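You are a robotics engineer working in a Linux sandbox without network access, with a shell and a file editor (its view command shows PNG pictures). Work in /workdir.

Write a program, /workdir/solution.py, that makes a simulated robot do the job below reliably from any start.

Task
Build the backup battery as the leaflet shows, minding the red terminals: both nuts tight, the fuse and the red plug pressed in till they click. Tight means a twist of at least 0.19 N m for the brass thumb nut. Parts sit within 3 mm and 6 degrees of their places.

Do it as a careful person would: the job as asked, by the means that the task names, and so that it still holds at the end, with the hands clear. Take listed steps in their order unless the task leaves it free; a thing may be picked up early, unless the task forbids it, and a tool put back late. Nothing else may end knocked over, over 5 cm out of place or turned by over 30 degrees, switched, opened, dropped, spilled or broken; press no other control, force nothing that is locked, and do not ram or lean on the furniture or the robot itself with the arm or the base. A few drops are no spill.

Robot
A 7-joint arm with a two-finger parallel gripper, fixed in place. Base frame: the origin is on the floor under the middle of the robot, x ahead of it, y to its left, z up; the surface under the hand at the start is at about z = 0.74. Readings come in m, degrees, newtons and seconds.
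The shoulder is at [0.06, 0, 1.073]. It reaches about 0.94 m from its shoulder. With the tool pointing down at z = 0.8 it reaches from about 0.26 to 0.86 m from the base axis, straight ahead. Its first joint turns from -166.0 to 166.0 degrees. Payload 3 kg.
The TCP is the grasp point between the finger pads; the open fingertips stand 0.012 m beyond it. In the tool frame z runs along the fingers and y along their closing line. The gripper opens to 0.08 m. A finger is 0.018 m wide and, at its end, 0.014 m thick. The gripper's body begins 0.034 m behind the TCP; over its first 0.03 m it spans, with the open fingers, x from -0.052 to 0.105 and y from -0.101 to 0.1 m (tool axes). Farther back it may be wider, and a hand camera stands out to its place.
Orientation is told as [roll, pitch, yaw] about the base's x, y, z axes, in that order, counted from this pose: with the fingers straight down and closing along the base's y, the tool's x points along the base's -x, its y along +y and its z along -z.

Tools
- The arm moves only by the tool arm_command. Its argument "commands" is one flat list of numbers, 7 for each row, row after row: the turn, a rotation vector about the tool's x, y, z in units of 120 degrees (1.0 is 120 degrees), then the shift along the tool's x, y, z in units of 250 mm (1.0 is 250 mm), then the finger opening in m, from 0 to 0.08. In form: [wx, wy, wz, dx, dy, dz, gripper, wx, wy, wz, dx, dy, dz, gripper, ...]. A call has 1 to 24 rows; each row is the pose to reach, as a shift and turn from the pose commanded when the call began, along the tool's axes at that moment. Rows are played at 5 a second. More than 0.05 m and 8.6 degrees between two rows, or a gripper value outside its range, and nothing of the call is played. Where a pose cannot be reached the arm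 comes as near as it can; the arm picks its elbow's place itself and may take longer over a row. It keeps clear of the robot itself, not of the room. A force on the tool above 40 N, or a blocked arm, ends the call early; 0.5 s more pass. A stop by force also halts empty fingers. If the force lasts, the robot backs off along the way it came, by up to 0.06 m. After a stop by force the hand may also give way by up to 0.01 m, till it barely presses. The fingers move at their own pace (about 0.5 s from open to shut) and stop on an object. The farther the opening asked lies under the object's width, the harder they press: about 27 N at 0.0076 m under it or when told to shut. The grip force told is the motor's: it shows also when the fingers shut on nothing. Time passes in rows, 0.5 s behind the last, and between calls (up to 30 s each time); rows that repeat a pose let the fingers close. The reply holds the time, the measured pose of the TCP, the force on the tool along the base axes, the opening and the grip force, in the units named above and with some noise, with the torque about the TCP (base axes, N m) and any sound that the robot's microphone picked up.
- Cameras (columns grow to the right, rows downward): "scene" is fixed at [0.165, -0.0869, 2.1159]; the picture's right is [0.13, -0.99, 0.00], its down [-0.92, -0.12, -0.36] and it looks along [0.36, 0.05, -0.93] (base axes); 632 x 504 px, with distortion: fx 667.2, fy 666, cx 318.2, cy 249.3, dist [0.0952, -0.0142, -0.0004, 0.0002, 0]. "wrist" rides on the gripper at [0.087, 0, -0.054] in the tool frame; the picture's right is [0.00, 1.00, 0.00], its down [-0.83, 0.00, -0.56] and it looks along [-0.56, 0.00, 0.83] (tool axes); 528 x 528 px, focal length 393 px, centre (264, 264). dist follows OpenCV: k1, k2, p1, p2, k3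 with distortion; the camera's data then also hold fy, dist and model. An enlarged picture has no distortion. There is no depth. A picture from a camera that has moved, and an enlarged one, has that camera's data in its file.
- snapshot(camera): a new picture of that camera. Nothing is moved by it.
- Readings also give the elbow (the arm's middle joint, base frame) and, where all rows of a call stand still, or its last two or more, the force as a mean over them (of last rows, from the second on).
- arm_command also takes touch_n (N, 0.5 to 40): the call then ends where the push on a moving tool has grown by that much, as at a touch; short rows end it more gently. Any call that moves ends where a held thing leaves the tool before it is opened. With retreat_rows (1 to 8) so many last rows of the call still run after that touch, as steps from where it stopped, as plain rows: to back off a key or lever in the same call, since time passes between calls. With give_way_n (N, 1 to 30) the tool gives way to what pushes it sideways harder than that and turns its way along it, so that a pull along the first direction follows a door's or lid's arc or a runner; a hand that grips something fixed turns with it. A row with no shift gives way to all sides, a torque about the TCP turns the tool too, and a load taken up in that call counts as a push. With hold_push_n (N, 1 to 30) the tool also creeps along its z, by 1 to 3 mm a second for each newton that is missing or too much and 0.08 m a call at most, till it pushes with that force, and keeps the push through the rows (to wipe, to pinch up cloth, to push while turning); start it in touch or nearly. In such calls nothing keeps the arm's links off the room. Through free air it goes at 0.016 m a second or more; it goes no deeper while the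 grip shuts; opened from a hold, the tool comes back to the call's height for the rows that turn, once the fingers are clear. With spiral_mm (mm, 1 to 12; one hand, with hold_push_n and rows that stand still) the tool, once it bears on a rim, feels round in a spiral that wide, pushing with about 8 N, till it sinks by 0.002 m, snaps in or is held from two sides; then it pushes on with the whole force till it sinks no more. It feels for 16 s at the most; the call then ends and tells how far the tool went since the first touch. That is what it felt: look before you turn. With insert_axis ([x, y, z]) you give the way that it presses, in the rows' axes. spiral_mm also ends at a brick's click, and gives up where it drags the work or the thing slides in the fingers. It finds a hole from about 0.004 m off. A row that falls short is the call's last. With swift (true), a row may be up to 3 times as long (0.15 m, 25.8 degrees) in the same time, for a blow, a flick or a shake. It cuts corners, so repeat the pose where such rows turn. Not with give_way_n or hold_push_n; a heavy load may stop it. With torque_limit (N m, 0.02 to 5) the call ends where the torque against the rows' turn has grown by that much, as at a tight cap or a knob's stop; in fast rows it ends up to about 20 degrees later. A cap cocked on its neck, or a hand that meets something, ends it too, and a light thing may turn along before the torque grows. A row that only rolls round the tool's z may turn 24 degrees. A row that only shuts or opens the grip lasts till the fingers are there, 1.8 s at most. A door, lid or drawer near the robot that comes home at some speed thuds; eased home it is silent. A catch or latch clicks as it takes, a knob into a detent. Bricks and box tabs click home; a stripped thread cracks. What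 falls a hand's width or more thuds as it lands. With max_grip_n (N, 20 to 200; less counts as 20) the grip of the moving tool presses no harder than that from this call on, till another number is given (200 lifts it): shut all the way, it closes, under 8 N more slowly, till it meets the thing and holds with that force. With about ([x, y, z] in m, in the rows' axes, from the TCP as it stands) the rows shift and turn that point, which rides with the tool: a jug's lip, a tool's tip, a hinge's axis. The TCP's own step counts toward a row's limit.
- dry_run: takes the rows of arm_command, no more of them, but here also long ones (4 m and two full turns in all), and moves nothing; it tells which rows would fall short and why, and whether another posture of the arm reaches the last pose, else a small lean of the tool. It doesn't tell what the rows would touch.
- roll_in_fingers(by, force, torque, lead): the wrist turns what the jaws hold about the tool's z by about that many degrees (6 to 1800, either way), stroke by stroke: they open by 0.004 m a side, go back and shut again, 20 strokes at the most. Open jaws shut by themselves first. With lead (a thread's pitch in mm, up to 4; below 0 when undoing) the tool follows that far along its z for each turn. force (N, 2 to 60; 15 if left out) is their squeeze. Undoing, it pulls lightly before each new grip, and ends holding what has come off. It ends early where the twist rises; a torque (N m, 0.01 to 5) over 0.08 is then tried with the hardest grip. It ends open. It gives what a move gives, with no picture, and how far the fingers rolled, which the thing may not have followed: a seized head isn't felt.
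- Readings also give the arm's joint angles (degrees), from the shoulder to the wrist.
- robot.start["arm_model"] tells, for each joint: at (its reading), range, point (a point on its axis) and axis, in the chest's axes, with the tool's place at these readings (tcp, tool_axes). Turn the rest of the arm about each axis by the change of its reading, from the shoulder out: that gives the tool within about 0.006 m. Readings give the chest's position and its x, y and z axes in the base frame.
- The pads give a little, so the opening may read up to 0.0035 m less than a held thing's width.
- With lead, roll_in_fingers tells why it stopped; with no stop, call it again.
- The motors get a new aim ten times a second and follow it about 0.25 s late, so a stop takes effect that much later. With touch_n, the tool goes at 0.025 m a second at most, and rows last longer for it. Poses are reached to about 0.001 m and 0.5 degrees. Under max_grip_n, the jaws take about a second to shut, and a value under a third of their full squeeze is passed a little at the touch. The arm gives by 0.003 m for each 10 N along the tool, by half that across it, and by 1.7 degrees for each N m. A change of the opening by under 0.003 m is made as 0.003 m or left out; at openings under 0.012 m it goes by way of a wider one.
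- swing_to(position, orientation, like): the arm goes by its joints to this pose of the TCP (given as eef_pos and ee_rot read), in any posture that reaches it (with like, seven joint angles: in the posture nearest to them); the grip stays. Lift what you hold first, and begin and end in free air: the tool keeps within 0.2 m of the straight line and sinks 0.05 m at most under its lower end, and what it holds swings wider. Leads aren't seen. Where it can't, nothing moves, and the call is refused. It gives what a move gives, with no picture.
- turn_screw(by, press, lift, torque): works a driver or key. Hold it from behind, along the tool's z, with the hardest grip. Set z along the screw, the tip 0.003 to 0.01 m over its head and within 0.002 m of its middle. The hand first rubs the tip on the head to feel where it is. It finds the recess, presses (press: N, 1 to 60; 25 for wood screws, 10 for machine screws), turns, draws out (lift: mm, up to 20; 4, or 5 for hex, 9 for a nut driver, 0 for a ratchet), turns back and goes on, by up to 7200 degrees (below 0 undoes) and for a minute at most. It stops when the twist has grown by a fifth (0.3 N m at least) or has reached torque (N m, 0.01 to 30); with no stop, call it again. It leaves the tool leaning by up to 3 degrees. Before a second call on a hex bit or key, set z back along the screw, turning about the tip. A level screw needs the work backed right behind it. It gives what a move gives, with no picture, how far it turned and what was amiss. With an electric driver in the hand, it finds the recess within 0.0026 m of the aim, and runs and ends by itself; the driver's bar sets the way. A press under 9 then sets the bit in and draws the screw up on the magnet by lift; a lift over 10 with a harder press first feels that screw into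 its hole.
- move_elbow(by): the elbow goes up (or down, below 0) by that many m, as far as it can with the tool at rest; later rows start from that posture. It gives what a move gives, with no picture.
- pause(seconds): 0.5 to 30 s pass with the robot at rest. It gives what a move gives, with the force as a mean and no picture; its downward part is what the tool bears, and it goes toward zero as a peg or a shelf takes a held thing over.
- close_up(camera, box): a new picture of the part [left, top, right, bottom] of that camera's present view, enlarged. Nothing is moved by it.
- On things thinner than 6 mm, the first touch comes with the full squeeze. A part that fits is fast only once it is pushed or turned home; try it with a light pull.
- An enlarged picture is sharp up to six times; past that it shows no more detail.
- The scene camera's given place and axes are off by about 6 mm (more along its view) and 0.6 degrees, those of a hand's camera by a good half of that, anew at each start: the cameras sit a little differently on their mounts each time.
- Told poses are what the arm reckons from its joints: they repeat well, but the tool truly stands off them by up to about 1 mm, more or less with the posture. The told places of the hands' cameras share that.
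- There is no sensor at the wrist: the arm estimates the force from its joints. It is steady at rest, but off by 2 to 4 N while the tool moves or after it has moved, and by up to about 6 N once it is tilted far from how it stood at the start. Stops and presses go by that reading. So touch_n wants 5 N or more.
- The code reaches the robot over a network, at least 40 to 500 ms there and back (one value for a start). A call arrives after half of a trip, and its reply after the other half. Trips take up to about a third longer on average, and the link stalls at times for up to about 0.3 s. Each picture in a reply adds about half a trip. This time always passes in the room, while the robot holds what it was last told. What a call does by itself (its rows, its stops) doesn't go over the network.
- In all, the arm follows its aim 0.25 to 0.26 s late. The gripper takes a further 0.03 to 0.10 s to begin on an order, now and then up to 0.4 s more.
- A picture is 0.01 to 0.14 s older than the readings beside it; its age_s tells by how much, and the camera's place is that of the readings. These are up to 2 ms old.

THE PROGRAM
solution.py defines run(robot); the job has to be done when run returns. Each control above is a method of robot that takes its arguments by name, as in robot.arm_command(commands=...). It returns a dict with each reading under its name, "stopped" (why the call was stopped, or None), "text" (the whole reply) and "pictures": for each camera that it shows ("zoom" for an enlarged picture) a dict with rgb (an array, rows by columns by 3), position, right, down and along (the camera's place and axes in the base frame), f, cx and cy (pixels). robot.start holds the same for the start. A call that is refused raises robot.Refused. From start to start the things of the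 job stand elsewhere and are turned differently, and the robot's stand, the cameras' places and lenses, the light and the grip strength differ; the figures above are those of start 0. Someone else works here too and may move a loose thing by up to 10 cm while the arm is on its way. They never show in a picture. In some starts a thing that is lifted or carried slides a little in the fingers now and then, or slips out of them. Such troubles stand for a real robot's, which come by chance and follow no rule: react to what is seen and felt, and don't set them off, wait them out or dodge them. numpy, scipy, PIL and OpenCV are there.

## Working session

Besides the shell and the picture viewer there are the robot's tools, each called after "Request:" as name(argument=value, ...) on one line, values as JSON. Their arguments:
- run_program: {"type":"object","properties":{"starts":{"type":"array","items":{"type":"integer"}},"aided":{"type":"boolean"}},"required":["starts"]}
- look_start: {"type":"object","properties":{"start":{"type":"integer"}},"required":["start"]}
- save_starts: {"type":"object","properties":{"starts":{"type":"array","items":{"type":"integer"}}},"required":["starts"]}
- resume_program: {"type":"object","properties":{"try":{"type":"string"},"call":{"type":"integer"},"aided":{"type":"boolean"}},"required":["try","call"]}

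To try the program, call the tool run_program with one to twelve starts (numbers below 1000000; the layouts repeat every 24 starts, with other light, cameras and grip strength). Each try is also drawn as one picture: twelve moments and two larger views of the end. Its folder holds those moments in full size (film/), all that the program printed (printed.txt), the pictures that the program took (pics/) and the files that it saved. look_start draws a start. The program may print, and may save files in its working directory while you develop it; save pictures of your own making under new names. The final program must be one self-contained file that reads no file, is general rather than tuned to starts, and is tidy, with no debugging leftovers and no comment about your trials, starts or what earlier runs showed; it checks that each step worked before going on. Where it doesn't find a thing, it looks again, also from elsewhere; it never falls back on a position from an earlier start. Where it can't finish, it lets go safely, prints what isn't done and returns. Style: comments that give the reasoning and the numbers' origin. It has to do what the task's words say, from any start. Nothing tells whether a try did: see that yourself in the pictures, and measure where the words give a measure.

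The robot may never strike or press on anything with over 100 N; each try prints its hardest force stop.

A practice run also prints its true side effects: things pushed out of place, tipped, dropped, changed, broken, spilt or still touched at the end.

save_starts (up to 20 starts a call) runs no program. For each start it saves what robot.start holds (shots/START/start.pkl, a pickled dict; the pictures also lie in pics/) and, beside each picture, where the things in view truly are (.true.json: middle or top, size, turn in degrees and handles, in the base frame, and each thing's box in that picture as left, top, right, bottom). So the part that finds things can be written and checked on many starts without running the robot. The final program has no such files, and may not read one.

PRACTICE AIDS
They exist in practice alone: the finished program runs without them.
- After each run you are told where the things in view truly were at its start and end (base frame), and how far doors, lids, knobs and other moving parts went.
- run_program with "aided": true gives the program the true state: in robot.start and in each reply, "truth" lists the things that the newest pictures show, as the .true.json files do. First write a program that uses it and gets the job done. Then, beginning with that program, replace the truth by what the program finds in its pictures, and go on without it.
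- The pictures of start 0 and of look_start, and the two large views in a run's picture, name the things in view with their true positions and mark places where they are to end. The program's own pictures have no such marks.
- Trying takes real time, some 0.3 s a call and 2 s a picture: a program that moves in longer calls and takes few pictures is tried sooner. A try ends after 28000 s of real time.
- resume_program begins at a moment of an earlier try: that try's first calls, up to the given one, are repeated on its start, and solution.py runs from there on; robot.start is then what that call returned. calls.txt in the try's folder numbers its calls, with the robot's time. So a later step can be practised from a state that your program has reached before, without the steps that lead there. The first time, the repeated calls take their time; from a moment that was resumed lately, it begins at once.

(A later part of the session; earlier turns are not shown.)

```bash
cd /workdir && cat src/f_hand.py src/g_arm.py src/c2_parts.py
```

```text
# ---------------------------------------------------------------- the hand and its clearance
# In mm and in the tool's axes, from the robot's description and from pictures of the hand.

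PAD_MIDDLE, PAD_HALF, TIP = 2.8, 9, 12
FINGER = Shape([block("black", 0, 7.25, 18, 14.5, -6.5, TIP), block("white", 0, 18.5, 21, 16, -34.5, -23.5),
                block("white", 0, -4.5, 21, 9, -20, 0).moved(pose(rx(32), (0, 15.5 * MM, -6.5 * MM)))])
PALM = Shape([block("white", 0, 0, 41, 202, -52, -34.5), block("white", 0, 0, 50, 204, -80, -52),
              block("white", 0, 0, 64, 204, -127, -80), block("black", -36, 0, 32, 36, -85, -46),
              block("black", 0, 0, 26, 26, -13, 13).moved(pose(ry(-34), (0.093, 0, -0.067))),  # the camera
              block("black", 0, 0, 64, 22, -7, 7).moved(pose(ry(-21), (0.054, 0, -0.085))),  # its strut
              block("white", 0, -45, 64, 92, -158, -112), peg("white", 0, 0, 98, -292, -112)])  # the last joint
# The wrist and the forearm, from the middle of the sixth joint: y is its axis, z the next or the last one's.
WRIST = Shape([block("white", -44, -5, 88, 100, -70, 50), peg("white", 0, 0, 96, -128, 55).moved(pose(rx(90)))])
FOREARM = Shape([block("white", 0, 82, 72, 56, -200, 0), peg("white", 0, 0, 112, -400, -160)])
TABLE_TOP = Thing("table", Shape([block("table", 0, 0, 3000, 3000, -100, 0)]), shift(z=TABLE))
FAR = 30 * MM  # clearances are told up to this


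def fingers(T, opening):
    return [Thing("finger", FINGER, T @ pose(rz(a)) @ shift(y=opening / 2)) for a in (0, 180)]


def hand(opening):
    return fingers(np.eye(4), opening) + [Thing("palm", PALM, np.eye(4))]


def placed_boxes(boxes, T):
    boxes = boxes @ np.swapaxes(T[..., None, :3, :3], -1, -2)
    boxes[..., 0, :] += T[..., None, :3, 3]
    return boxes


def boxes_of(things):
    return np.concatenate([placed_boxes(thing.shape.boxes, thing.T) for thing in things])


def clearance(poses, moving, fixed, sweep=(0, 0, 0), far=FAR):
    """For each pose, the least gap between the moving things (given in its axes), swept along a
    line, and the fixed ones. Two boxes and a sweep are apart along a normal of two of their edges."""
    poses = np.reshape(poses, (-1, 4, 4))
    sweep = np.broadcast_to(sweep, (len(poses), 3)) / 2
    moving, fixed = boxes_of(moving), boxes_of(fixed)
    first, second = np.triu_indices(7, 1)
    result = np.full(len(poses), far)
    for start in range(0, len(poses), 200):
        a, s = placed_boxes(moving, poses[start:start + 200]), sweep[start:start + 200]
        a[:, :, 0] += s[:, None]
        reach_a, reach_b = np.abs(a[:, :, 1:]).sum(2) + np.abs(s)[:, None] + far, np.abs(fixed[:, 1:]).sum(1)
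        around = ((fixed[:, 0] - reach_b < (a[:, :, 0] + reach_a).max((0, 1)))
                  & (fixed[:, 0] + reach_b > (a[:, :, 0] - reach_a).min((0, 1)))).all(1)
        b, reach_b = fixed[around], reach_b[around]
        i, j, k = np.nonzero((np.abs(a[:, :, None, 0] - b[:, 0]) < reach_a[:, :, None] + reach_b).all(-1))
        edges = np.concatenate([a[i, j, 1:], b[k, 1:], s[i, None]], 1)
        normals = np.cross(edges[:, first], edges[:, second])
        length = np.linalg.norm(normals, axis=2)
        gaps = np.abs(normals @ (a[i, j, 0] - b[k, 0])[..., None])[..., 0]
        gaps -= np.abs(normals @ edges.transpose(0, 2, 1)).sum(2)
        np.minimum.at(result, start + i, np.where(length > 1e-10, gaps / (length + 1e-20), -1).max(1))
    return result


# ---------------------------------------------------------------- grips
# For each part, the pairs of faces that the pads can take: the turn about the part's z from its y
# to the closing line, the width, the faces' breadth, their lower and upper ends, the heights to
# aim at (all mm), and a cost for the less handy pairs.

FACES = {
    "cell": [(0, 56, 27, 0, 87, (76, 55), 0), (90, 27, 56, 0, 87, (76, 50), 1)],
    "divider": [(0, 16, 2.6, 77, 100, (90,), 0), (90, 2.6, 16, 60, 100, (90,), 1), (0, 55, 2.6, 0, 75, (62,), 2)],
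    "link": [(90, 14, 14, 5, 25, (16, 18), 0), (0, 14, 14, 5, 25, (16,), 0), (90, 44.6, 14, 0, 3.9, (4,), 4)],
    "lid": [(90, 12, 46, 17, 40, (31,), 0), (0, 48, 12, 17, 40, (31,), 0.3), (0, 70, 40, 0, 16, (8,), 3)],
    "nut": [(a, 25, 12, 4, 17, (10,), 0) for a in (0, 45, 90, 135)],
    "fuse": [(0, 29, 9, 11, 31, (22,), 0), (90, 9, 27, 11, 31, (23,), 0.3)],
    "plug": [(0, 30, 7, 17, 36.5, (27,), 0), (90, 7, 28, 17, 36.5, (28,), 0.3)],
}


class Grips:
    """Tool poses in a part's axes, with the width between the pads and a cost."""

    MAKESHIFT = 8  # from this cost on a grip may turn the part, and only serves to move it about the table

    def __init__(self, poses, widths, costs):
        self.poses, self.widths, self.costs = np.reshape(poses, (-1, 4, 4)), np.array(widths), np.array(costs)

    def only(self, which):
        return Grips(self.poses[which], self.widths[which], self.costs[which])

    def __add__(self, other):
        return Grips(*(np.concatenate([a, b]) for a, b in zip(vars(self).values(), vars(other).values())))


def grips_on(name):
    """All round each pair of faces in steps of 6 degrees, with the pads on the middle or off it."""
    pad = np.array([(x, 0, z + PAD_MIDDLE) for x in np.linspace(-8.5, 8.5, 18) for z in np.linspace(-8.5, 8.5, 18)])
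    part, grips = [Thing(name, SHAPES[name], np.eye(4))], Grips([], [], [])
    for spin, width, breadth, low, high, heights, extra in FACES[name]:
        full = min(breadth, 2 * PAD_HALF) * min(high - low, 2 * PAD_HALF)
        poses, costs = [], []
        for flip, lean, height in itertools.product((0, 180), range(-180, 180, 6), heights):
            R, side = ry(lean) @ rz(flip) @ DOWN, np.sign(lean)
            offsets = [(back, 0) for back in (0, 3, 6)]
            if name == "link" and abs(lean) < 20:  # their seats are close to the studs
                offsets += itertools.product((0, 3, 6), (-4, 4))
            if breadth < 3:  # for a plate that lies flat the fingers go right down to the table
                offsets += [(0, side * (PAD_HALF * np.abs(R[0]).sum() - breadth / 2 + 0.6))] * (36 < abs(lean) < 100)
            elif breadth < 15 and 20 < abs(lean) < 160:  # the part lies low, and the tool leans over it
                offsets += [(0, side * aside) for aside in (4, 7, 9.5)]
            for back, aside in offsets:
                p = np.array([aside, 0, height]) - R[:, 2] * (PAD_MIDDLE + back)
                x, _, z = (pad @ R.T + p).T
                share = min(1, ((np.abs(x) < breadth / 2) & (z > low) & (z < high)).sum() / full)
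                if share > (0.02 if breadth < 3 and aside else 0.22):
                    poses.append(pose(rz(spin)) @ pose(R, p * MM))
                    costs.append(1.5 * (1 - share) + 0.05 * (back + abs(aside)) + 0.02 * abs(heights[0] - height))
        free = clearance(poses, hand((width + 4) * MM), part, far=2 * MM) > 1 * MM
        grips += Grips(np.array(poses)[free], [width * MM] * free.sum(), np.array(costs)[free] + extra)
    return grips


def sliding_grips(lid_on):
    """Grips to slide the battery by, in the frame's axes. The jaws close along its y, the way that it would
    tip: on the lid's handle, or else on a pillar from its outer side, the lower the better."""
    places = [(0, PILLAR_TOP + 31)] if lid_on else [(STUD_X + 1, height) for height in (60, 85, 105, 115)]
    poses, costs = [], []
    for (x, z), end, flip, lean in itertools.product(places, (0, 180), (0, 180), range(0, 81, 5)):
        R = ry(lean) @ rz(flip) @ DOWN
        poses.append(pose(rz(end)) @ pose(R, (np.array([x, 0, z]) - R[:, 2] * PAD_MIDDLE) * MM))
        costs.append(z / 60)
    return Grips(poses, [(48 if lid_on else 68) * MM] * len(poses), costs)


def makeshift_grips(part):
    """Level grips from all sides and all along the part as it lies, wherever two spots of it face each other."""
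    shape, poses, widths, costs = part.shape, [], [], []
    edges = np.linspace(shape.ends[:, 0], shape.ends[:, 1], int(shape.radius / MM) // 2).reshape(-1, 3)
    points, centre = apply(part.T, np.vstack([edges, shape.patches[0]])), apply(part.T, shape.mass_centre)
    square = heading(part.T[:3, np.abs(part.T[2, :3]).argmin()])
    for yaw in square + np.arange(0, 180, 15):
        along, across, height = ((points - centre) @ rz(yaw)).T
        for place in np.arange(-0.084, 0.09, 0.012):
            window = np.abs(along - place) < (PAD_HALF + 1) * MM
            if not along.min() + 4 * MM < place < along.max() - 4 * MM or not window.any():
                continue
            top = height[window].max()
            window &= height > top - 20 * MM
            low, high = across[window].min(), across[window].max()
            near, far = (np.c_[along, height][window & (np.abs(across - side) < 1 * MM)] for side in (low, high))
            askew = KDTree(near).query(far)[0].min() / (high - low + 2 * MM)
            if high - low > 0.072 or askew > 0.35:  # about the pads' friction
                continue
            for flip, lean in itertools.product((0, 180), range(-45, 61, 15)):
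                R = rz(yaw + flip) @ ry(lean) @ DOWN
                pad = centre + rz(yaw) @ (place, (low + high) / 2, top - 10 * MM)
                pad[2] = max(pad[2], TABLE + part.lift + (PAD_HALF * np.abs(R[2]).sum() + 1.2) * MM)
                poses.append(inv(part.T) @ pose(R, pad - R[:, 2] * PAD_MIDDLE * MM))
                widths.append(np.ceil((high - low) / (2 * MM)) * 2 * MM)
                costs.append(Grips.MAKESHIFT + 10 * askew + abs(place) / 0.015)
    return Grips(poses, widths, costs)


# ---------------------------------------------------------------- moving the arm

class Setback(Exception):
    """Something went amiss that a new look and a new try may mend."""


class Arm:
    GUARD = 10  # N: clear of the 2 to 6 N by which the force is misjudged in motion

    def __init__(self, robot):
        self.robot, self.state, self.kin = robot, robot.start, Kinematics(robot.start)
        self.aim, self.asked = self.T, min(self.opening, 0.08)  # the pose and the opening last commanded
        self.tip = np.zeros(3)  # the point, in the tool's axes, whose place matters most
        self.snapped = False  # whether a catch has been heard to snap

    @property
    def T(self):
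        return pose(Rotation.from_euler("xyz", self.state["ee_rot"], degrees=True).as_matrix() @ DOWN,
                    self.state["eef_pos"])

    @property
    def q(self):
        return np.array(self.state["joint angles"], float)

    @property
    def opening(self):
        return float(self.state["opening"])

    def call(self, control, aim, **arguments):
        """Work one of the robot's controls. Tells whether it ran through without a stop."""
        try:
            self.state = getattr(self.robot, control)(**arguments)
        except self.robot.Refused as refusal:
            raise Setback(f"{control} was refused: {refusal}") from None
        self.aim = self.T if self.state["stopped"] else aim
        self.snapped |= any(word in str(self.state.get("heard")) for word in ("snap", "click"))
        return not self.state["stopped"]

    def play(self, origin, poses, jaws=None, **options):
        """One row for each pose, with an opening if given; origin stands for the pose last commanded."""
        jaws = [self.asked] * len(poses) if jaws is None else jaws
        for first in range(0, len(poses), 24):
            local, openings = inv(origin) @ np.array(poses[first:first + 24]), jaws[first:first + 24]
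            rows = np.column_stack([np.degrees(rotvec_of(local[:, :3, :3])) / 120, local[:, :3, 3] / 0.25, openings])
            origin, self.asked = origin @ local[-1], openings[-1]
            if not self.call("arm_command", origin, commands=rows.ravel().tolist(), **options):
                return False
        return True

    def roll(self, angles, jaws=None, **options):
        """Rows that only turn about the tool's z, by these angles from where it is."""
        return self.play(self.aim, [self.aim @ pose(rz(angle)) for angle in angles], jaws, **options)

    def move(self, *goals, step=0.03, **options):
        """Straight from goal to goal, at step (m) a row. The arm stays up to 1 mm off its aim, partly
        by chance and partly for good, so each move takes out 0.6 of what the last one left at the tip."""
        distance, angle = gap(self.aim, self.T)
        origin = self.T
        if distance < 3 * MM and angle < 0.6:
            origin = shift(*0.6 * (apply(self.T, self.tip) - apply(self.aim, self.tip))) @ self.aim
        poses = [origin]
        for goal in goals:
            start = poses[-1]
            distance, angle = gap(start, goal)
            n = int(max(distance / step, angle / 7)) + 1
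            poses += [between(start, goal, (k + 1) / n) for k in range(n)]
        return self.play(origin, poses[1:], **options)

    def feel(self, *goals, force=GUARD):
        """Like move, but slowly, and ending at a touch."""
        return self.move(*goals, step=0.01, touch_n=force)

    def swing(self, T, q):
        """Go by the joints to posture q; where the robot declines, lead the tool the same way by rows."""
        angles = Rotation.from_matrix(T[:3, :3] @ DOWN).as_euler("xyz", degrees=True)
        try:
            return self.call("swing_to", T, position=T[:3, 3].tolist(), orientation=angles.tolist(), like=q.tolist())
        except Setback:
            return self.move(*self.kin.forward(np.linspace(self.q, q, 12))[0][1:-1], T) and gap(self.T, T)[0] < 0.01

    def set_jaws(self, opening):
        self.roll([0] * 3, [min(opening, 0.08)] * 3)

# ---------------------------------------------------------------- the parts
# Sizes in mm, measured on enlarged pictures from several sides. Each part has its origin at the
# middle of its foot and stands as in the finished battery: x runs along the frame, to the right
# as the leaflet shows it, and y to the back, away from the label.

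PITCH = 30.6  # from cell to cell: 27 of cell and a gap of 3.6 for the divider
STUD_X = 68.8
POST_Y = 18
FLOOR, RIB_TOP, PILLAR_TOP, STUD_TOP = 8.5, 23, 128.8, 163
DISC_TOP, POST_TOP = 91, 101  # on a cell
LID_TOP, FUSE_SEAT, PLUG_SEAT, SOCKET_X = 16, 28, 30, 36  # on the lid
BLADE, PIN = 10.2, 12  # what the fuse and the plug sink in by
SLOT_X = 24  # on the holder
LEAD = 1  # of the studs' thread
SIDES = (-1, 1)

SHAPES = {
    "frame": Shape(
        [block("grey", 0, 0, 189.6, 99.6, 0, FLOOR), block("label", 0, -32.4, 80.5, 0.1, 12.6, 36.3)]
        + [block("grey", s * STUD_X, 0, 17.6, 64.6, FLOOR, PILLAR_TOP) for s in SIDES]
        + [peg("steel", s * STUD_X, 0, 5.8, PILLAR_TOP, STUD_TOP, top=1) for s in SIDES]
        + [block("grey", 0, s * 30.45, 120, 3.7, FLOOR, 42.5) for s in SIDES]
        + [block("grey", k * PITCH, 0, 2.2, 57.2, FLOOR, RIB_TOP) for k in (-1, 0, 1)]),
    "cell": Shape(
        [block("blue", 0, 0, 27, 56, 0, 84), block("white", 0, 0, 27, 56, 84, 88, top=1),
         peg("red", 0, POST_Y, 17, 88, DISC_TOP), peg("black", 0, -POST_Y, 17, 88, DISC_TOP)]
        + [peg("steel", 0, s * POST_Y, 6, DISC_TOP, POST_TOP, top=1) for s in SIDES]),
    "divider": Shape([block("green", 0, 0, 2.5, 55, 0, 73.4), block("green", 0, 0, 2.5, 16, 73.4, 100)]),
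    "link": Shape(
        [block("orange", 0, 0, 14, 14, 3.9, 26, top=1.5), block("copper", 0, 0, 44.6, 14, 0, 3.9)],
        [hole(s * PITCH / 2, 0, 8, z, facing) for s in SIDES for z, facing in ((3.9, 1), (0, -1))]),
    "lid": Shape(
        [block("black", 0, 0, 171.8, 69.9, 0, LID_TOP), block("silver", 0, 0, 12, 48, LID_TOP, 42, top=2),
         block("silver", -SOCKET_X, 0, 14, 36, LID_TOP, FUSE_SEAT), peg("steel", SOCKET_X, 0, 22, LID_TOP, PLUG_SEAT)]
        + [peg(colour, s * 50, 26, 12, LID_TOP, 21.6) for s, colour in zip(SIDES, ("red", "black"))]
        + [peg(colour, s * 1.5 * PITCH, POST_Y, 16, -24, 0) for s, colour in zip(SIDES, ("red", "black"))],
        [hole(s * STUD_X, 0, 7.7, LID_TOP) for s in SIDES]
        + [slot(-SOCKET_X, 0, 4.2, 23.3, FUSE_SEAT), hole(SOCKET_X, 0, 14, PLUG_SEAT)]),
    "nut": Shape([peg("brass", 0, 0, 25, 4, 17), peg("brass", 0, 0, 17.5, 0, 4)], [hole(0, 0, 6.7, 17), hole(0, 0, 6.7, 0, -1)]),
    "fuse": Shape([block("yellow", 0, 0, 9, 29, BLADE, 32.1, top=1),
                   block("steel", 0, 0, 2.7, 22, 0, BLADE, foot=0.9)]),
    "plug": Shape([block("red", 0, 0, 7, 30, 15.8, 37.6, foot=1.4, top=1.4), peg("red", 0, 0, 20, PIN, 15.8),
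                   peg("red", 0, 0, 11.8, 0, PIN, foot=1.15)]),
    # The wooden aids: a holder for fuse and plug, the dividers' rack, a rail and a stand.
    "holder": Shape([block("wood", 0, 0, 90, 44, 0, 16)], [slot(-SLOT_X, 0, 6.1, 25, 16), slot(SLOT_X, 0, 13.7, 13.7, 16)]),
    "rack": Shape([block("wood", 0, 0, 120, 72, 0, 6)]
                  + [block("wood", 40 * k + 5 * s, 0, 6, 72, 6, 30) for k in (-1, 0, 1) for s in SIDES]),
    "rail": Shape([block("wood", 0, 0, 120, 60, 0, 6)] + [block("wood", 0, 7 * s, 120, 6, 6, 14) for s in SIDES]),
    "stand": Shape([block("wood", 0, 0, 170, 80, 0, 6)] + [block("wood", 79 * s, 0, 6, 80, 6, 31.6) for s in SIDES]),
}

STOCK = dict(cell=4, lid=1, divider=3, fuse=1, plug=1, link=3, stand=1, rail=1, holder=1, rack=1, nut=2)
RACK_SLOTS = [shift(40 * MM * k, 0, 6 * MM) for k in (-1, 0, 1)]

# The ways that things may lie: the frame and the aids are never upset; a part lies on one of
# the large faces of its hull, or stands.
STANDING = np.eye(3)[None]
RESTS = dict.fromkeys(("frame", "holder", "rack", "rail", "stand"), STANDING)
RESTS.update({name: np.concatenate([STANDING, shape.rests]) for name, shape in SHAPES.items() if name not in RESTS})
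RESTS["nut"] = np.array([np.eye(3), rx(180), rx(90)])

# The turns that leave a part looking and fitting the same.
TWINS = {name: [pose(rz(a)) for a in range(0, 360, step)] for name, step in dict(
    cell=360, lid=360, divider=180, link=180, fuse=180, plug=180, nut=45).items()}


def nearest_twin(name, T, other):
    return min((T @ twin for twin in TWINS[name]), key=lambda twin: gap(twin, other)[1])
```

```bash
cd /workdir && cat exp/devrun.py exp/hooks.py exp/full.py tmp/d2.py exp/dropsim.py exp/plansim_main.py
```

```text
import os,pickle,time,sys,traceback,copy
exec(open('/workdir/exp/dev.py').read())
np.set_printoptions(precision=2,suppress=True,linewidth=170)
START=os.getcwd().split('start')[-1]
LOG=open('log.txt','w');T0=time.time();J=[None];NV=[0]
def log(*a): print(f'[{J[0].arm.robot.n if J[0] else 0:4d} {J[0].arm.state["t"] if J[0] else 0:6.1f}]',*a,file=LOG,flush=True)
_print=print
def print(*a,**k):
    if not k: log('PRINT',*a)
    _print(*a,**k)
class Counting:
    def __init__(s,r,start=None,n=0): s.r=r;s.start=start or r.start;s.n=n;s.Refused=r.Refused;s.truth=s.start.get('truth')
    def __getattr__(s,k):
        def f(**a):
            try: r=getattr(s.r,k)(**a)
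            except s.Refused as e: log('   REFUSED',k,str(e)[:200],a if k=='swing_to' else '',J[0].arm.q,J[0].arm.T[:3,3]);raise
            s.n+=1
            if r.get('truth'): s.truth=r['truth']
            extra=[l for l in r['text'].split('\n') if l.split(':')[0] not in KNOWN] if k not in('snapshot','close_up') else []
            if r.get('stopped') or extra: log('   !',k,str(r.get('stopped'))[:110],'F',r.get('wrist_force'),'g',r.get('opening'),r.get('heard'),[e for e in extra if not e.startswith('stopped')])
            return r
        return f
KNOWN={'t','eef_pos','ee_rot','wrist_force','mean force','torque','opening','grip_force','joint angles','elbow','chest position','chest axes',"joints allow a turn about the tool's z of",'truth','stops so far'}
def six(D): return f'{D[:3,3]*1e3}mm {np.degrees(rotvec_of(D[:3,:3]))}deg'
def after(cls,name):
    def deco(f):
        old=getattr(cls,name)
        def new(self,*a,**k):
            pre=f(self,*a,**k)
            if pre is not None: next(pre)
            r=old(self,*a,**k)
            if pre is not None:
                try: pre.send(r)
                except StopIteration: pass
            return r
        setattr(cls,name,new)
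    return deco
def save(views,things,others,tag):
    NV[0]+=1;n=f'v{J[0].arm.robot.n:04d}_{tag}'
    cv2.imwrite(n+'.jpg',np.hstack([draw(v,things,others) for v in views[:2]])[...,::-1])
def pic(v): return dict(rgb=v.rgb,position=v.told[:3,3],right=v.told[:3,0],down=v.told[:3,1],along=v.told[:3,2],f=v.f,cx=v.middle[0],cy=v.middle[1])
def checkpoint(job,tag):
    b=job.bench
    pickle.dump(dict(n=job.arm.robot.n,start=job.arm.robot.start,mount=b.optics.mount,white=b.optics.white,margin=b.margin,
      things=[(t.name,t.T,t.shape.size,[(pic(v),[c.T for c in v.cover[:2]]) for v in t.views[:3]] if t not in b.built else []) for t in b.things],built=[b.things.index(t) for t in b.built],asked=job.arm.asked,aim=job.arm.aim),open(f'cp_{tag}.pkl','wb'))
    log('checkpoint',tag,'real',round(time.time()-T0))
def restore(robot,path):
    c=pickle.load(open(path,'rb'));job=Job(Counting(robot,c['start'],c['n']));b=job.bench;J[0]=job
    b.optics.mount,b.optics.white,b.margin=c['mount'],c['white'],c['margin']
    for name,T,size,views in c['things']:
        b.things.append(Thing(name,SHAPES.get(name) or Shape([block("table",0,29,size[0]/MM,60,0,305)]),T))
        b.things[-1].views=[View(p,b.optics,[Thing('finger',FINGER,T) for T in cov]) for p,cov in views]
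    b.built=[b.things[k] for k in c['built']];job.arm.asked=c['asked']
    if robot.start is not c['start']: job.arm.call('pause',c['aim'],seconds=.5)
    return job
@after(Planner,'plan')
def _(s,parts,seat):
    t=time.time();r=yield
    if not r: log('plan',seat.label,'NONE %.1fs'%(time.time()-t));return
    part,g,st=r
    A=part.T@g.poses[0];B=st.T@g.poses[0]
    log('plan',seat.label,'at',part.middle,'w',g.widths[0]*1e3,'tcp',g.poses[0][:3,3]*1e3,'lean %.0f>%.0f'%(angle_between(A[:3,2],-UP),angle_between(B[:3,2],-UP)),'seat' if st.seat else 'slot' if st.in_holder else f'table {st.T[:3,3]} tilt {angle_between(st.T[:3,2],UP):.0f}>{angle_between(st.rest.T[:3,2],UP):.0f}','cost %.1f'%g.costs[0],'%.1fs'%(time.time()-t))
@after(Planner,'replan')
def _(s,seat,regrip):
    st=yield
    log('replan',regrip,'seat' if st.seat else f'table {st.T[:3,3]}')
LAST={}
@after(Bench,'locate')
def _(s,*a,**k):
    LAST['locate']=yield
_adjust=adjust
def adjust(*a,**k):
    LAST['adjust']=r=_adjust(*a,**k)
    if a[0][0].name=='nut' and a[4][2]==.01 and a[4][0]==.5: log('   nut %.2f'%r,(inv(J[0].bench.built[0].T)@a[0][0].T)[:3,3]*1e3-(0,0,LID_Z))
    return r
@after(Bench,'sight_holder')
def _(s,views):
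    h=s.named('holder')[0];old=h.T;e=yield
    log('  holder %.2f'%e,six(inv(old)@h.T));save(views,[h]+views[0].cover[2:],s.things,'hold')
@after(Bench,'shows')
def _(s,*a):
    LAST['shows']=yield
@after(Bench,'look')
def _(s,*a,**k):
    LAST['views']=yield
@after(Bench,'inspect')
def _(s,part):
    old=part.T;yield
    log('  inspect',np.array(LAST['locate']),six(inv(old)@part.T),'lift %.1f tilt %.0f'%(part.lift*1e3,angle_between(part.T[:3,2],UP)));save(part.views,[part],s.things,'insp')
@after(Bench,'sight_load')
def _(s,views):
    old=s.in_hand;yield
    log('  load %.2f'%s.load_edges,six(inv(old)@s.in_hand),'g',s.arm.opening,s.arm.state['grip_force'])
    if len(views)==1: save(views,[s.load()],s.things,'load')
@after(Bench,'sight_battery')
def _(s,views,closely=()):
    old=s.built[0].T;e=yield
    log('  battery %.2f'%e,six(inv(old)@s.built[0].T));save(views,s.built+views[0].cover[2:],s.things,'bat')
@after(Bench,'recover')
def _(s,thing):
    old=thing.middle;log('  recover',thing.name,old,'shows',LAST.get('shows'))
    if 'views' in LAST: save(LAST['views'],[t for t in s.things if t.name!='leaflet'],s.things,'lost')
    yield
    log('  found',thing.middle,np.array(LAST['locate']),'lift %.1f tilt %.0f'%(thing.lift*1e3,angle_between(thing.T[:3,2],UP)))
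    if thing.views: save(thing.views,[thing],s.things,'found')
@after(Job,'sits')
def _(s,part,seat,stop=0):
    r=yield
    if not r or part in s.bench.things: log('  sits' if r else '  SITS NOT',six(inv(seat_pose(seat,s.bench.built))@nearest_twin(part.name,part.T,seat_pose(seat,s.bench.built))))
@after(Job,'verify')
def _(s,part,seat,stop=0):
    r=yield
    log('VERIFY',seat.label,r,'%.2f'%LAST['adjust'],'%.2f'%LAST['shows'][0]);save(LAST['views'],[part],s.bench.things,'ver')
@after(Job,'slide')
def _(s,g,way):
    A=s.bench.built[0].T@g.poses[0];log('SLIDE',way*1e3,'tcp',g.poses[0][:3,3]*1e3,'lean %.0f'%angle_between(A[:3,2],-UP));yield
    log('  slid',s.slid*1e3)
@after(Job,'place')
def _(s,seat):
    checkpoint(s,str(s.done));yield
@after(Arm,'roll')
def _(s,angles,jaws=None,**o):
    r=yield
    if o: log('   tight?',not r,s.state['torque'][2],s.state['wrist_force'])
@after(Bench,'survey')
def _(b):
    yield
    log('mount',six(b.optics.mount),'grip',b.arm.state['grip_force'])
    for t in b.things: log('   ',versus(t,[]))
_run=run
_Job=Job
def Job(robot):
    J[0]=_Job(robot if isinstance(robot,Counting) else Counting(robot));return J[0]
def run(robot):
    try: _run(robot)
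    except Exception: log(traceback.format_exc());_print('CRASH',traceback.format_exc()[-300:])
    log('END real',round(time.time()-T0),'cpu',round(time.process_time()),'rss',__import__('resource').getrusage(0).ru_maxrss//1024)
exec(open('/workdir/exp/dropsim_main.py').read().split("if __name__")[0])
for seed in eval(sys.argv[1]):
    S,job,p,seat=case(seed);b=job.bench;t=time.time()
    for o in [o for o in b.named(seat.name) if o not in b.built and o is not p]: b.things.remove(o)
    print(seed,S,seat.name,sim_place(job,seat),'%.0fs'%(time.time()-t),flush=True)
exec(open('/workdir/exp/why.py').read())
def stable(shape,rng,kicks=2):
    P=shape.corners-shape.mass_centre;h=lambda n:-(P@n.T).min(0)
    best=None
    for _ in range(kicks):
        n=unit(rng.normal(size=3))
        for size in np.geomspace(.06,.001,150):
            c=unit(n+rng.normal(size=(30,3))*size);c[0]=n;n=c[h(c).argmin()]
        if best is None or h(n[None])[0]<h(best[None])[0]: best=n
    return best
def staged(S,k):
    job=sim_job(S);b=job.bench
    for seat in SEATS[1:k]:
        part=min([p for p in b.named(seat.name) if p not in b.built],key=lambda p:np.linalg.norm(p.middle[:2]))
        part.T=seat_pose(seat,b.built);b.built.append(part)
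    return job
def lay(part,up,yaw,xy):
    R=rz(yaw)@tipping(up,UP);part.T=laid(part.shape,R[None],np.array([xy[:2]]),0)[0];canon(part)
def canon(part):
    if part.name=='nut' and abs(part.T[2,2])<.8:
        x=unit(np.cross(UP,part.T[:3,2]));part.T=pose(np.array([x,np.cross(part.T[:3,2],x),part.T[:3,2]]).T,part.T[:3,3])
exec(open('/workdir/exp/plansim.py').read())
for S in sys.argv[1:]:
    job=sim_job(S);t=time.time()
    print(S,' |'.join(seat.name[0]+sim_place(job,seat) for seat in SEATS[1:]),'%.0fs'%(time.time()-t),flush=True)
```

```bash
cd /workdir && cat exp/plansim.py exp/dropsim_main.py exp/why.py exp/ed.py; cat src/e_search.py
```

```text
exec(open('/workdir/exp/load.py').read());exec(open('/workdir/exp/runpics.py').read());exec(open('/workdir/exp/dev.py').read())
def sim_job(S):
    c=pickle.load(open(f'/workdir/tmp/cp_{S}.pkl' if S!='0' else '/workdir/runs/026_start0/cp_0.pkl','rb'));job=Job(FakeRobot(c['start']));b=job.bench;b.margin=c['margin']
    b.things=[Thing(n,SHAPES.get(n) or Shape([block("table",0,29,s[0]/MM,60,0,305)]),T) for n,T,s,v in c['things']];b.built=b.named('frame')
    b.travel=lambda T,q:None
    return job
def sim_place(job,seat):
    b=job.bench;out=''
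    for k in range(5):
        parts=[p for p in b.named(seat.name) if p not in b.built]
        try:
            r=job.planner.plan(parts,seat)
            if not r:
                r=job.planner.clearing(parts,seat)
                if r: out+=' CLEAR '+r[0].name
            if not r:
                t=time.time();g,way=job.planner.make_room(parts,seat);b.shift_battery(shift(*way)@b.built[0].T);job.slid+=way
                out+=f' SLIDE {(way*1e3).round()} z{g.poses[0][2,3]*1e3:.0f} lean{angle_between(g.poses[0][:3,2],-UP):.0f} {time.time()-t:.0f}s';continue
            part,g,st=r
        except Setback as e: out+=f' !!{e} {[p.middle.round(2) for p in parts]}';break
        A=part.T@g.poses[0];B=st.T@g.poses[0]
        out+=' %.0f>%.0f'%(angle_between(A[:3,2],-UP),angle_between(B[:3,2],-UP))
        part.T=st.T
        if st.rest is not st: out+=('slot' if st.in_holder else 'tip')+'%.0f'%gap(st.T,st.rest.T)[1];part.T=st.rest.T
        if g.costs[0]>=8: out+='M'
        if not st.seat: out+='[%.0f]'%angle_between(part.T[:3,2],UP)
        out+='S' if st.seat and st.seat is not seat else 'H' if not st.seat and part.lift>.01 else ''
        if st.stop>seat.stop: out+='(drop %.0f)'%(st.stop*1e3)
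        if st.seat is seat: break
    else: out+=' !!loop'
    part=part if not '!!' in out else parts[0]
    part.T=nearest_twin(seat.name,seat_pose(seat,b.built),part.T);b.built.append(part)
    try:
        if seat.name=='nut': job.hover_over(part,(35,-35),20*MM)
        elif seat.stop: job.hover_over(part,(0,),45*MM)
    except Setback as e: out+=f' !!{e}'
    if np.linalg.norm(job.slid)>.04:
        if job.planner.slide_grip(-job.slid): b.shift_battery(shift(*-job.slid)@b.built[0].T);job.slid*=0;out+=' BACK'
        else: out+=' !!noback'
    return out
exec(open('/workdir/exp/dropsim.py').read())
def case(seed):
    rng=np.random.default_rng(seed);S=str(24+seed%12);k=int(rng.integers(1,16));seat=SEATS[k]
    job=staged(S,k);b=job.bench
    ps=[p for p in b.named(seat.name) if p not in b.built];p=ps[rng.integers(len(ps))]
    for o in ps:
        if o is not p and rng.random()<.5: b.things.remove(o)
    o=p.middle;others=b.obstacles(p)[1:]
    while True:
        xy=o+rng.uniform(0,.8)*(b.built[0].middle-o)+rng.normal(size=3)*.06;u=stable(p.shape,rng);yaw=rng.uniform(0,360);d=rz(rng.uniform(0,360))[:,0]
        for step in range(25):
            lay(p,u,yaw,xy+d*step*.002)
            if clearance(np.eye(4),[p],others)[0]>0: return S,job,p,seat
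if __name__=='__main__':
  for seed in eval(sys.argv[1]):
    S,job,p,seat=case(seed);b=job.bench;t=time.time()
    head=f'{seed} {S} {seat.name} r{np.linalg.norm(p.middle[:2]):.2f} tilt{angle_between(p.T[:3,2],UP):.0f}'
    r=job.planner.plan([p],seat)
    if r: print(head,'ok%s'%('M' if r[1].costs[0]>=8 else ''),'%.0fs'%(time.time()-t),flush=True);continue
    print(head,'FAIL',why(b,p,p.T,job.planner.grips[seat.name]+makeshift_grips(p)),flush=True)
    cv2.imwrite(f'/workdir/tmp/drop_{seed}.png',topview(b,p.middle,.2,400))
exec(open('/workdir/exp/plansim.py').read());exec(open('/workdir/exp/topview.py').read())
def why(b,part,T,grips,seat=None,stop=0):
    st=Station(b,part,T,grips,seat,stop);tools=T@grips.poses;kin=b.arm.kin;ways=way_up(tools)*st.rise
    u=(tools[:,2,2]<-.15)&(np.abs(tools[:,2,1])<.65);out=[f'n {len(u)} down {u.sum()}']
    k=np.nonzero(u)[0]
    for name,obs in [('table',[TABLE_TOP,part.at(T)])]+[(t.name,[t]) for t in b.things if t is not part]:
        if not len(k): break
        ok=np.array([clearance(tools[i],hand(ajar(grips.widths[i])),obs,ways[i],7*MM)[0]>(0 if name=='table' else 1*MM) for i in k])
        if not ok.all(): out.append(f'{name} -{(~ok).sum()}')
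        k=k[ok]
    if len(k):
        low,r=kin.postures(tools[k]);high,l=kin.solve(pose(p=ways[k])@tools[k],low,steps=20)
        a=np.minimum(b.arm_room(low),b.arm_room(high))>9*MM
        out.append(f'left {len(k)} reached {r.sum()} lifted {(r&l).sum()} armroom {(r&l&a).sum()} final {np.isfinite(st.costs).sum()}')
    return ', '.join(out)
def sub(f,a,b,n=1):
    f=f if '/' in f else [g for g in __import__('glob').glob('/workdir/src/'+f+'_*.py')][0]
    s=open(f).read();assert s.count(a)>=1,(f,a);assert n==0 or s.count(a)==1,('many',f,a);open(f,'w').write(s.replace(a,b))


# ---------------------------------------------------------------- finding things

def agreement(shape, poses, views, rivals=1.0, only=SURFACES):
    """For each pose, the area (m^2, over the views) whose colours speak for it less the area that
    speaks against it, and the whole area that would show. What the things painted into the views
    explain is taken off, unless rivals is 0. Only the named surfaces count."""
    points, layer, shown = shape.patches
    shown = shown * np.isin(layer, [SURFACE_NUMBER[name] for name in only])
    score, area = np.zeros(len(poses)), np.zeros(len(poses))
    for view in views:
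        local = inv(view.camera) @ poses
        R, t = local[:, :3, :3], local[:, :3, 3]
        toward = -((R @ shape.centre + t)[:, None] @ R)[:, 0]
        placed = points @ R.transpose(0, 2, 1) + t[:, None]
        square, seen = view.lookup(placed)
        nearness = placed[..., 2].mean() / placed[..., 2].clip(0.02)  # what is nearer covers more pixels
        weight = shown[(toward @ DIRECTIONS.T).argmax(1)] * seen * nearness ** 2
        fit = view.likeness.ravel()[layer * view.depth.size + square] - rivals * view.claim.ravel()[square]
        score += (weight * fit.clip(-1)).sum(1)
        area += weight.sum(1)
    return score, area


def orient(thing, views):
    """Turn the thing end for end if its marks show better that way. Tells whether they did."""
    if thing.name == "nut" and abs(thing.T[2, 2]) < 0.9:  # round as it is, it can be gripped on the level
        thing.T = thing.T @ pose(rz(heading(thing.T[2, :2]) - 90))
    ways = thing.T @ pose(np.array([rz(0), rz(180)]))
    marks = agreement(thing.shape, ways, views, rivals=0, only=MARKS)[0]
    turned = thing.name != "plug" and marks[1] > marks[0]
    thing.T = ways[int(turned)]
    return turned


def nearest_views(views, point, count):
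    """The views that show the point from nearest by, as far as it is in plain sight."""
    def merit(view):
        local = apply(inv(view.camera), point + 25 * MM * spiral(12))
        return view.lookup(local)[1].mean() ** 2 * view.f / np.linalg.norm(local[0])
    return sorted(views, key=merit, reverse=True)[:count]


def leads(shape, views, grid, allowed):
    """Places in the grid, best first, where all views that see them show the colour of the shape's first solid."""
    votes, voters = np.zeros(grid.shape[:3]), np.full(grid.shape[:3], 0.7)
    for view in views:
        square, seen = view.lookup(apply(inv(view.camera), grid[allowed]))
        votes[allowed] += seen * (view.likeness[shape.layers[0]] - view.claim).clip(0).ravel()[square]
        voters[allowed] += seen
    step = grid[1, 0, 0, 0] - grid[0, 0, 0, 0]
    evidence = ndimage.gaussian_filter((votes / voters) ** 2, max(0.6, 0.2 * shape.radius / step), mode="constant")
    evidence *= allowed
    peaks = (evidence == ndimage.maximum_filter(evidence, 2 * int(0.7 * shape.radius / step) + 1)) & (evidence > 0.02)
    return grid[peaks][np.argsort(-evidence[peaks])]


def laid(shape, R, xy, lift):
    """Poses with these turns, the middle over xy and the lowest point lift above the table."""
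    height = TABLE + lift - (R[:, 2] @ shape.tips.T).min(1)
    return pose(R, np.column_stack([xy, height]) - R @ shape.centre)


def search(shape, views, lead, rng, rests):
    """Poses near the lead that the colours agree with, best first: random poses on the rests to begin
    with, then the best of them, of as many rests as may be, are each improved by ever smaller changes.
    Only one in three may leave the table."""
    n, chains, brood = 3000, 18, 24
    rest = rng.integers(len(rests), size=n)
    R = turn(rng.uniform(-np.pi, np.pi, (n, 1)) * UP) @ rests[rest]
    xy = lead[:2] + rng.normal(size=(n, 2)) * 0.35 * shape.radius
    lift = (lead[2] - TABLE + (R[:, 2] @ shape.tips.T).min(1) + rng.normal(size=n) * 5 * MM).clip(0)
    free = rng.random(n) < 1 / 3
    lift *= free
    order = np.argsort(-agreement(shape, laid(shape, R, xy, lift), views)[0])[:100]
    kind = (2 * rest + free)[order]
    best = order[np.argsort(np.tril(kind == kind[:, None]).sum(1), kind="stable")[:chains]]
    for size in np.geomspace(1, 0.1, 14):
        R, xy, lift, free = (np.repeat(a[best], brood, 0) for a in (R, xy, lift, free))
        change = rng.normal(size=(len(R), 6)) * size * (rng.random((len(R), 6)) < (0.3, 0.3, 0.7, 0.7, 0.7, 0.3))
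        change[::brood] = 0
        R = turn(change[:, :3] * 0.3) @ R
        xy, lift = xy + change[:, 3:5] * 0.2 * shape.radius, (lift + change[:, 5] * 0.2 * shape.radius).clip(0) * free
        score = agreement(shape, laid(shape, R, xy, lift), views)[0]
        best = score.reshape(chains, brood).argmax(1) + brood * np.arange(chains)
    return laid(shape, R, xy, lift)[best[np.argsort(-score[best])]]


def search_held(load, views, tool, rng):
    """Poses of a part between the pads that the colours agree with, best first. It may have slid
    along them and swivelled round the closing line."""
    chains, brood, scale = 6, 40, (0.25, 5 * MM, 7 * MM)

    def poses(x):
        slid = pose(turn(x[:, :1] * (0, 1, 0)), x[:, 1:2] * (1, 0, 0) + x[:, 2:] * UP)
        return tool @ shift(z=6 * MM) @ slid @ shift(z=-6 * MM) @ inv(tool) @ load.T

    low, high = (-1, -12 * MM, -8 * MM), (1, 12 * MM, 20 * MM)  # farther, and the pads would have lost it
    x = (rng.normal(size=(1500, 3)) * scale * (1.6, 1, 1) + (0, 0, 4 * MM)).clip(low, high)
    x = x[np.argsort(-agreement(load.shape, poses(x), views)[0])[:chains]]
    for size in np.geomspace(0.5, 0.05, 8):
        change = rng.normal(size=(chains * brood, 3)) * scale * size
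        change[::brood] = 0
        x = (np.repeat(x, brood, 0) + change).clip(low, high)
        score = agreement(load.shape, poses(x), views)[0].reshape(chains, brood)
        x = x[score.argmax(1) + brood * np.arange(chains)]
    return poses(x[np.argsort(-score.max(1))])


def rested(thing, rests, lift=0.0):
    """The pose of the thing put flat on the nearest of its rests, lift over the table, and the turn that takes."""
    up = rests[(rests[:, 2] @ thing.T[2, :3]).argmax(), 2]
    R = tipping(thing.T[:3, :3] @ up, UP) @ thing.T[:3, :3]
    return laid(thing.shape, R[None], thing.middle[None, :2], lift)[0], angle_between(up, thing.T[2, :3])


def settle(thing, views, others, rests, spreads):
    """Fit the thing's edges, freely and, if that may be so, as lying flat on the table or on what is
    under its middle. Returns the share of its edges that were found."""
    others = [other for other in others if other is not thing]
    free = adjust([thing], views, others, spreads, ANYHOW)
    under = min([other.shape.cast(apply(inv(other.T), thing.middle), -other.T[2:3, :3])[0][0] for other in others] + [1])
    floor = max(0, thing.middle[2] - under - TABLE) if thing.lift > 3 * MM else 0
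    T, tilt = rested(thing, rests, floor)
    if tilt < 25 and -10 * MM < thing.lift - floor < 5 * MM:
        flat = thing.at(T)
        found = adjust([flat], views, others, spreads[-3:], ON_TABLE)
        if found > 0.93 * free:
            thing.T = flat.T
            return found
    thing.T = shift(z=max(0, -thing.lift - 1 * MM)) @ thing.T
    return free


def white_of(views):
    """The table top fills most of the pictures and is their brightest wide surface."""
    pixels = np.concatenate([view.rgb[::4, ::4].reshape(-1, 3) for view in views]).astype(np.float32)
    low, high = np.percentile(pixels[:, 1], (65, 95))
    return np.median(pixels[(pixels[:, 1] >= low) & (pixels[:, 1] <= high)], 0)


def table_margin(views, places):
    """How far inside the table's outline each of a grid of places lies."""
    votes = np.zeros(places.shape[:2])
    for view in views:
        square, seen = view.lookup(apply(inv(view.camera), places))
        bare = view.likeness[[SURFACE_NUMBER["table"], SURFACE_NUMBER["shadow"]]].max(0).ravel()[square] > -0.1
        votes += seen * np.where(bare, 1, -1)
    regions = ndimage.label(ndimage.binary_opening(votes > 0, iterations=2))[0]
    top = regions == np.bincount(regions[regions > 0]).argmax()
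    sides = ConvexHull(places[top][:, :2]).equations
    return -(places[..., :2] @ sides[:, :2].T + sides[:, 2]).max(-1)


def landmarks(views):
    """Points in space that two of the views both show."""
    sift, features, points = cv2.SIFT_create(1500), [], [np.zeros((0, 3))]
    for view in views:
        keys, looks = sift.detectAndCompute(cv2.cvtColor(view.rgb, cv2.COLOR_RGB2GRAY), None)
        if len(keys) > 2:
            features.append((view.eye, unit(view.rays([np.add(k.pt, 0.5) for k in keys])), looks))
    for (a, rays_a, looks_a), (b, rays_b, looks_b) in itertools.combinations(features, 2):
        pairs = [(m.queryIdx, m.trainIdx) for m, second in cv2.BFMatcher().knnMatch(looks_a, looks_b, k=2)
                 if m.distance < 0.8 * second.distance]
        i, j = np.array(pairs, int).reshape(-1, 2).T
        u, v = rays_a[i], rays_b[j]
        n = np.cross(u, v)
        s, t = ((np.cross(b - a, w) * n).sum(1, keepdims=True) / ((n * n).sum(1, keepdims=True) + 1e-12)
                for w in (v, u))
        meet = (np.linalg.norm(a + s * u - b - t * v, axis=1) < 6 * MM) & (np.linalg.norm(n, axis=1) > 0.14)
        points.append((a + s * u)[meet & (np.minimum(s, t)[:, 0] > 0.1)])
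    return np.concatenate(points)


def find_leaflet(views):
    """The leaflet, an A3 card that leans back by 30 degrees, from the print on it: a list of one or none."""
    points = landmarks(views)
    points = points[(points[:, 2] > TABLE + 0.015) & (points[:, 2] < TABLE + 0.27)]
    if len(points) < 20:
        return []
    attitudes = turn(np.radians(np.arange(0, 360, 0.5))[:, None] * UP) @ rx(-30)
    depths = np.sort(attitudes[:, :, 1] @ points.T, axis=1)
    counts = np.array([np.searchsorted(d, d + 8 * MM) - np.arange(len(d)) for d in depths])
    k, first = np.unravel_index(counts.argmax(), counts.shape)
    if counts[k, first] < 20:
        return []
    R, local = attitudes[k], points @ attitudes[k]
    local = local[np.abs(local[:, 1] - depths[k, first] - 4 * MM) < 4.1 * MM]
    left, right = np.percentile(local[:, 0], (1, 99))
    middle = R @ ((left + right) / 2, np.median(local[:, 1]), 0)
    # The print spans 385 mm; what wasn't seen of it may lie on either side. The stand is behind the card.
    width = 425 + max(0, 385 - (right - left) / MM)
    return [Thing("leaflet", Shape([block("table", 0, 29, width, 60, 0, 305)]),
                  pose(R, middle + R[:, 2] * (TABLE - middle[2]) / R[2, 2]))]
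```

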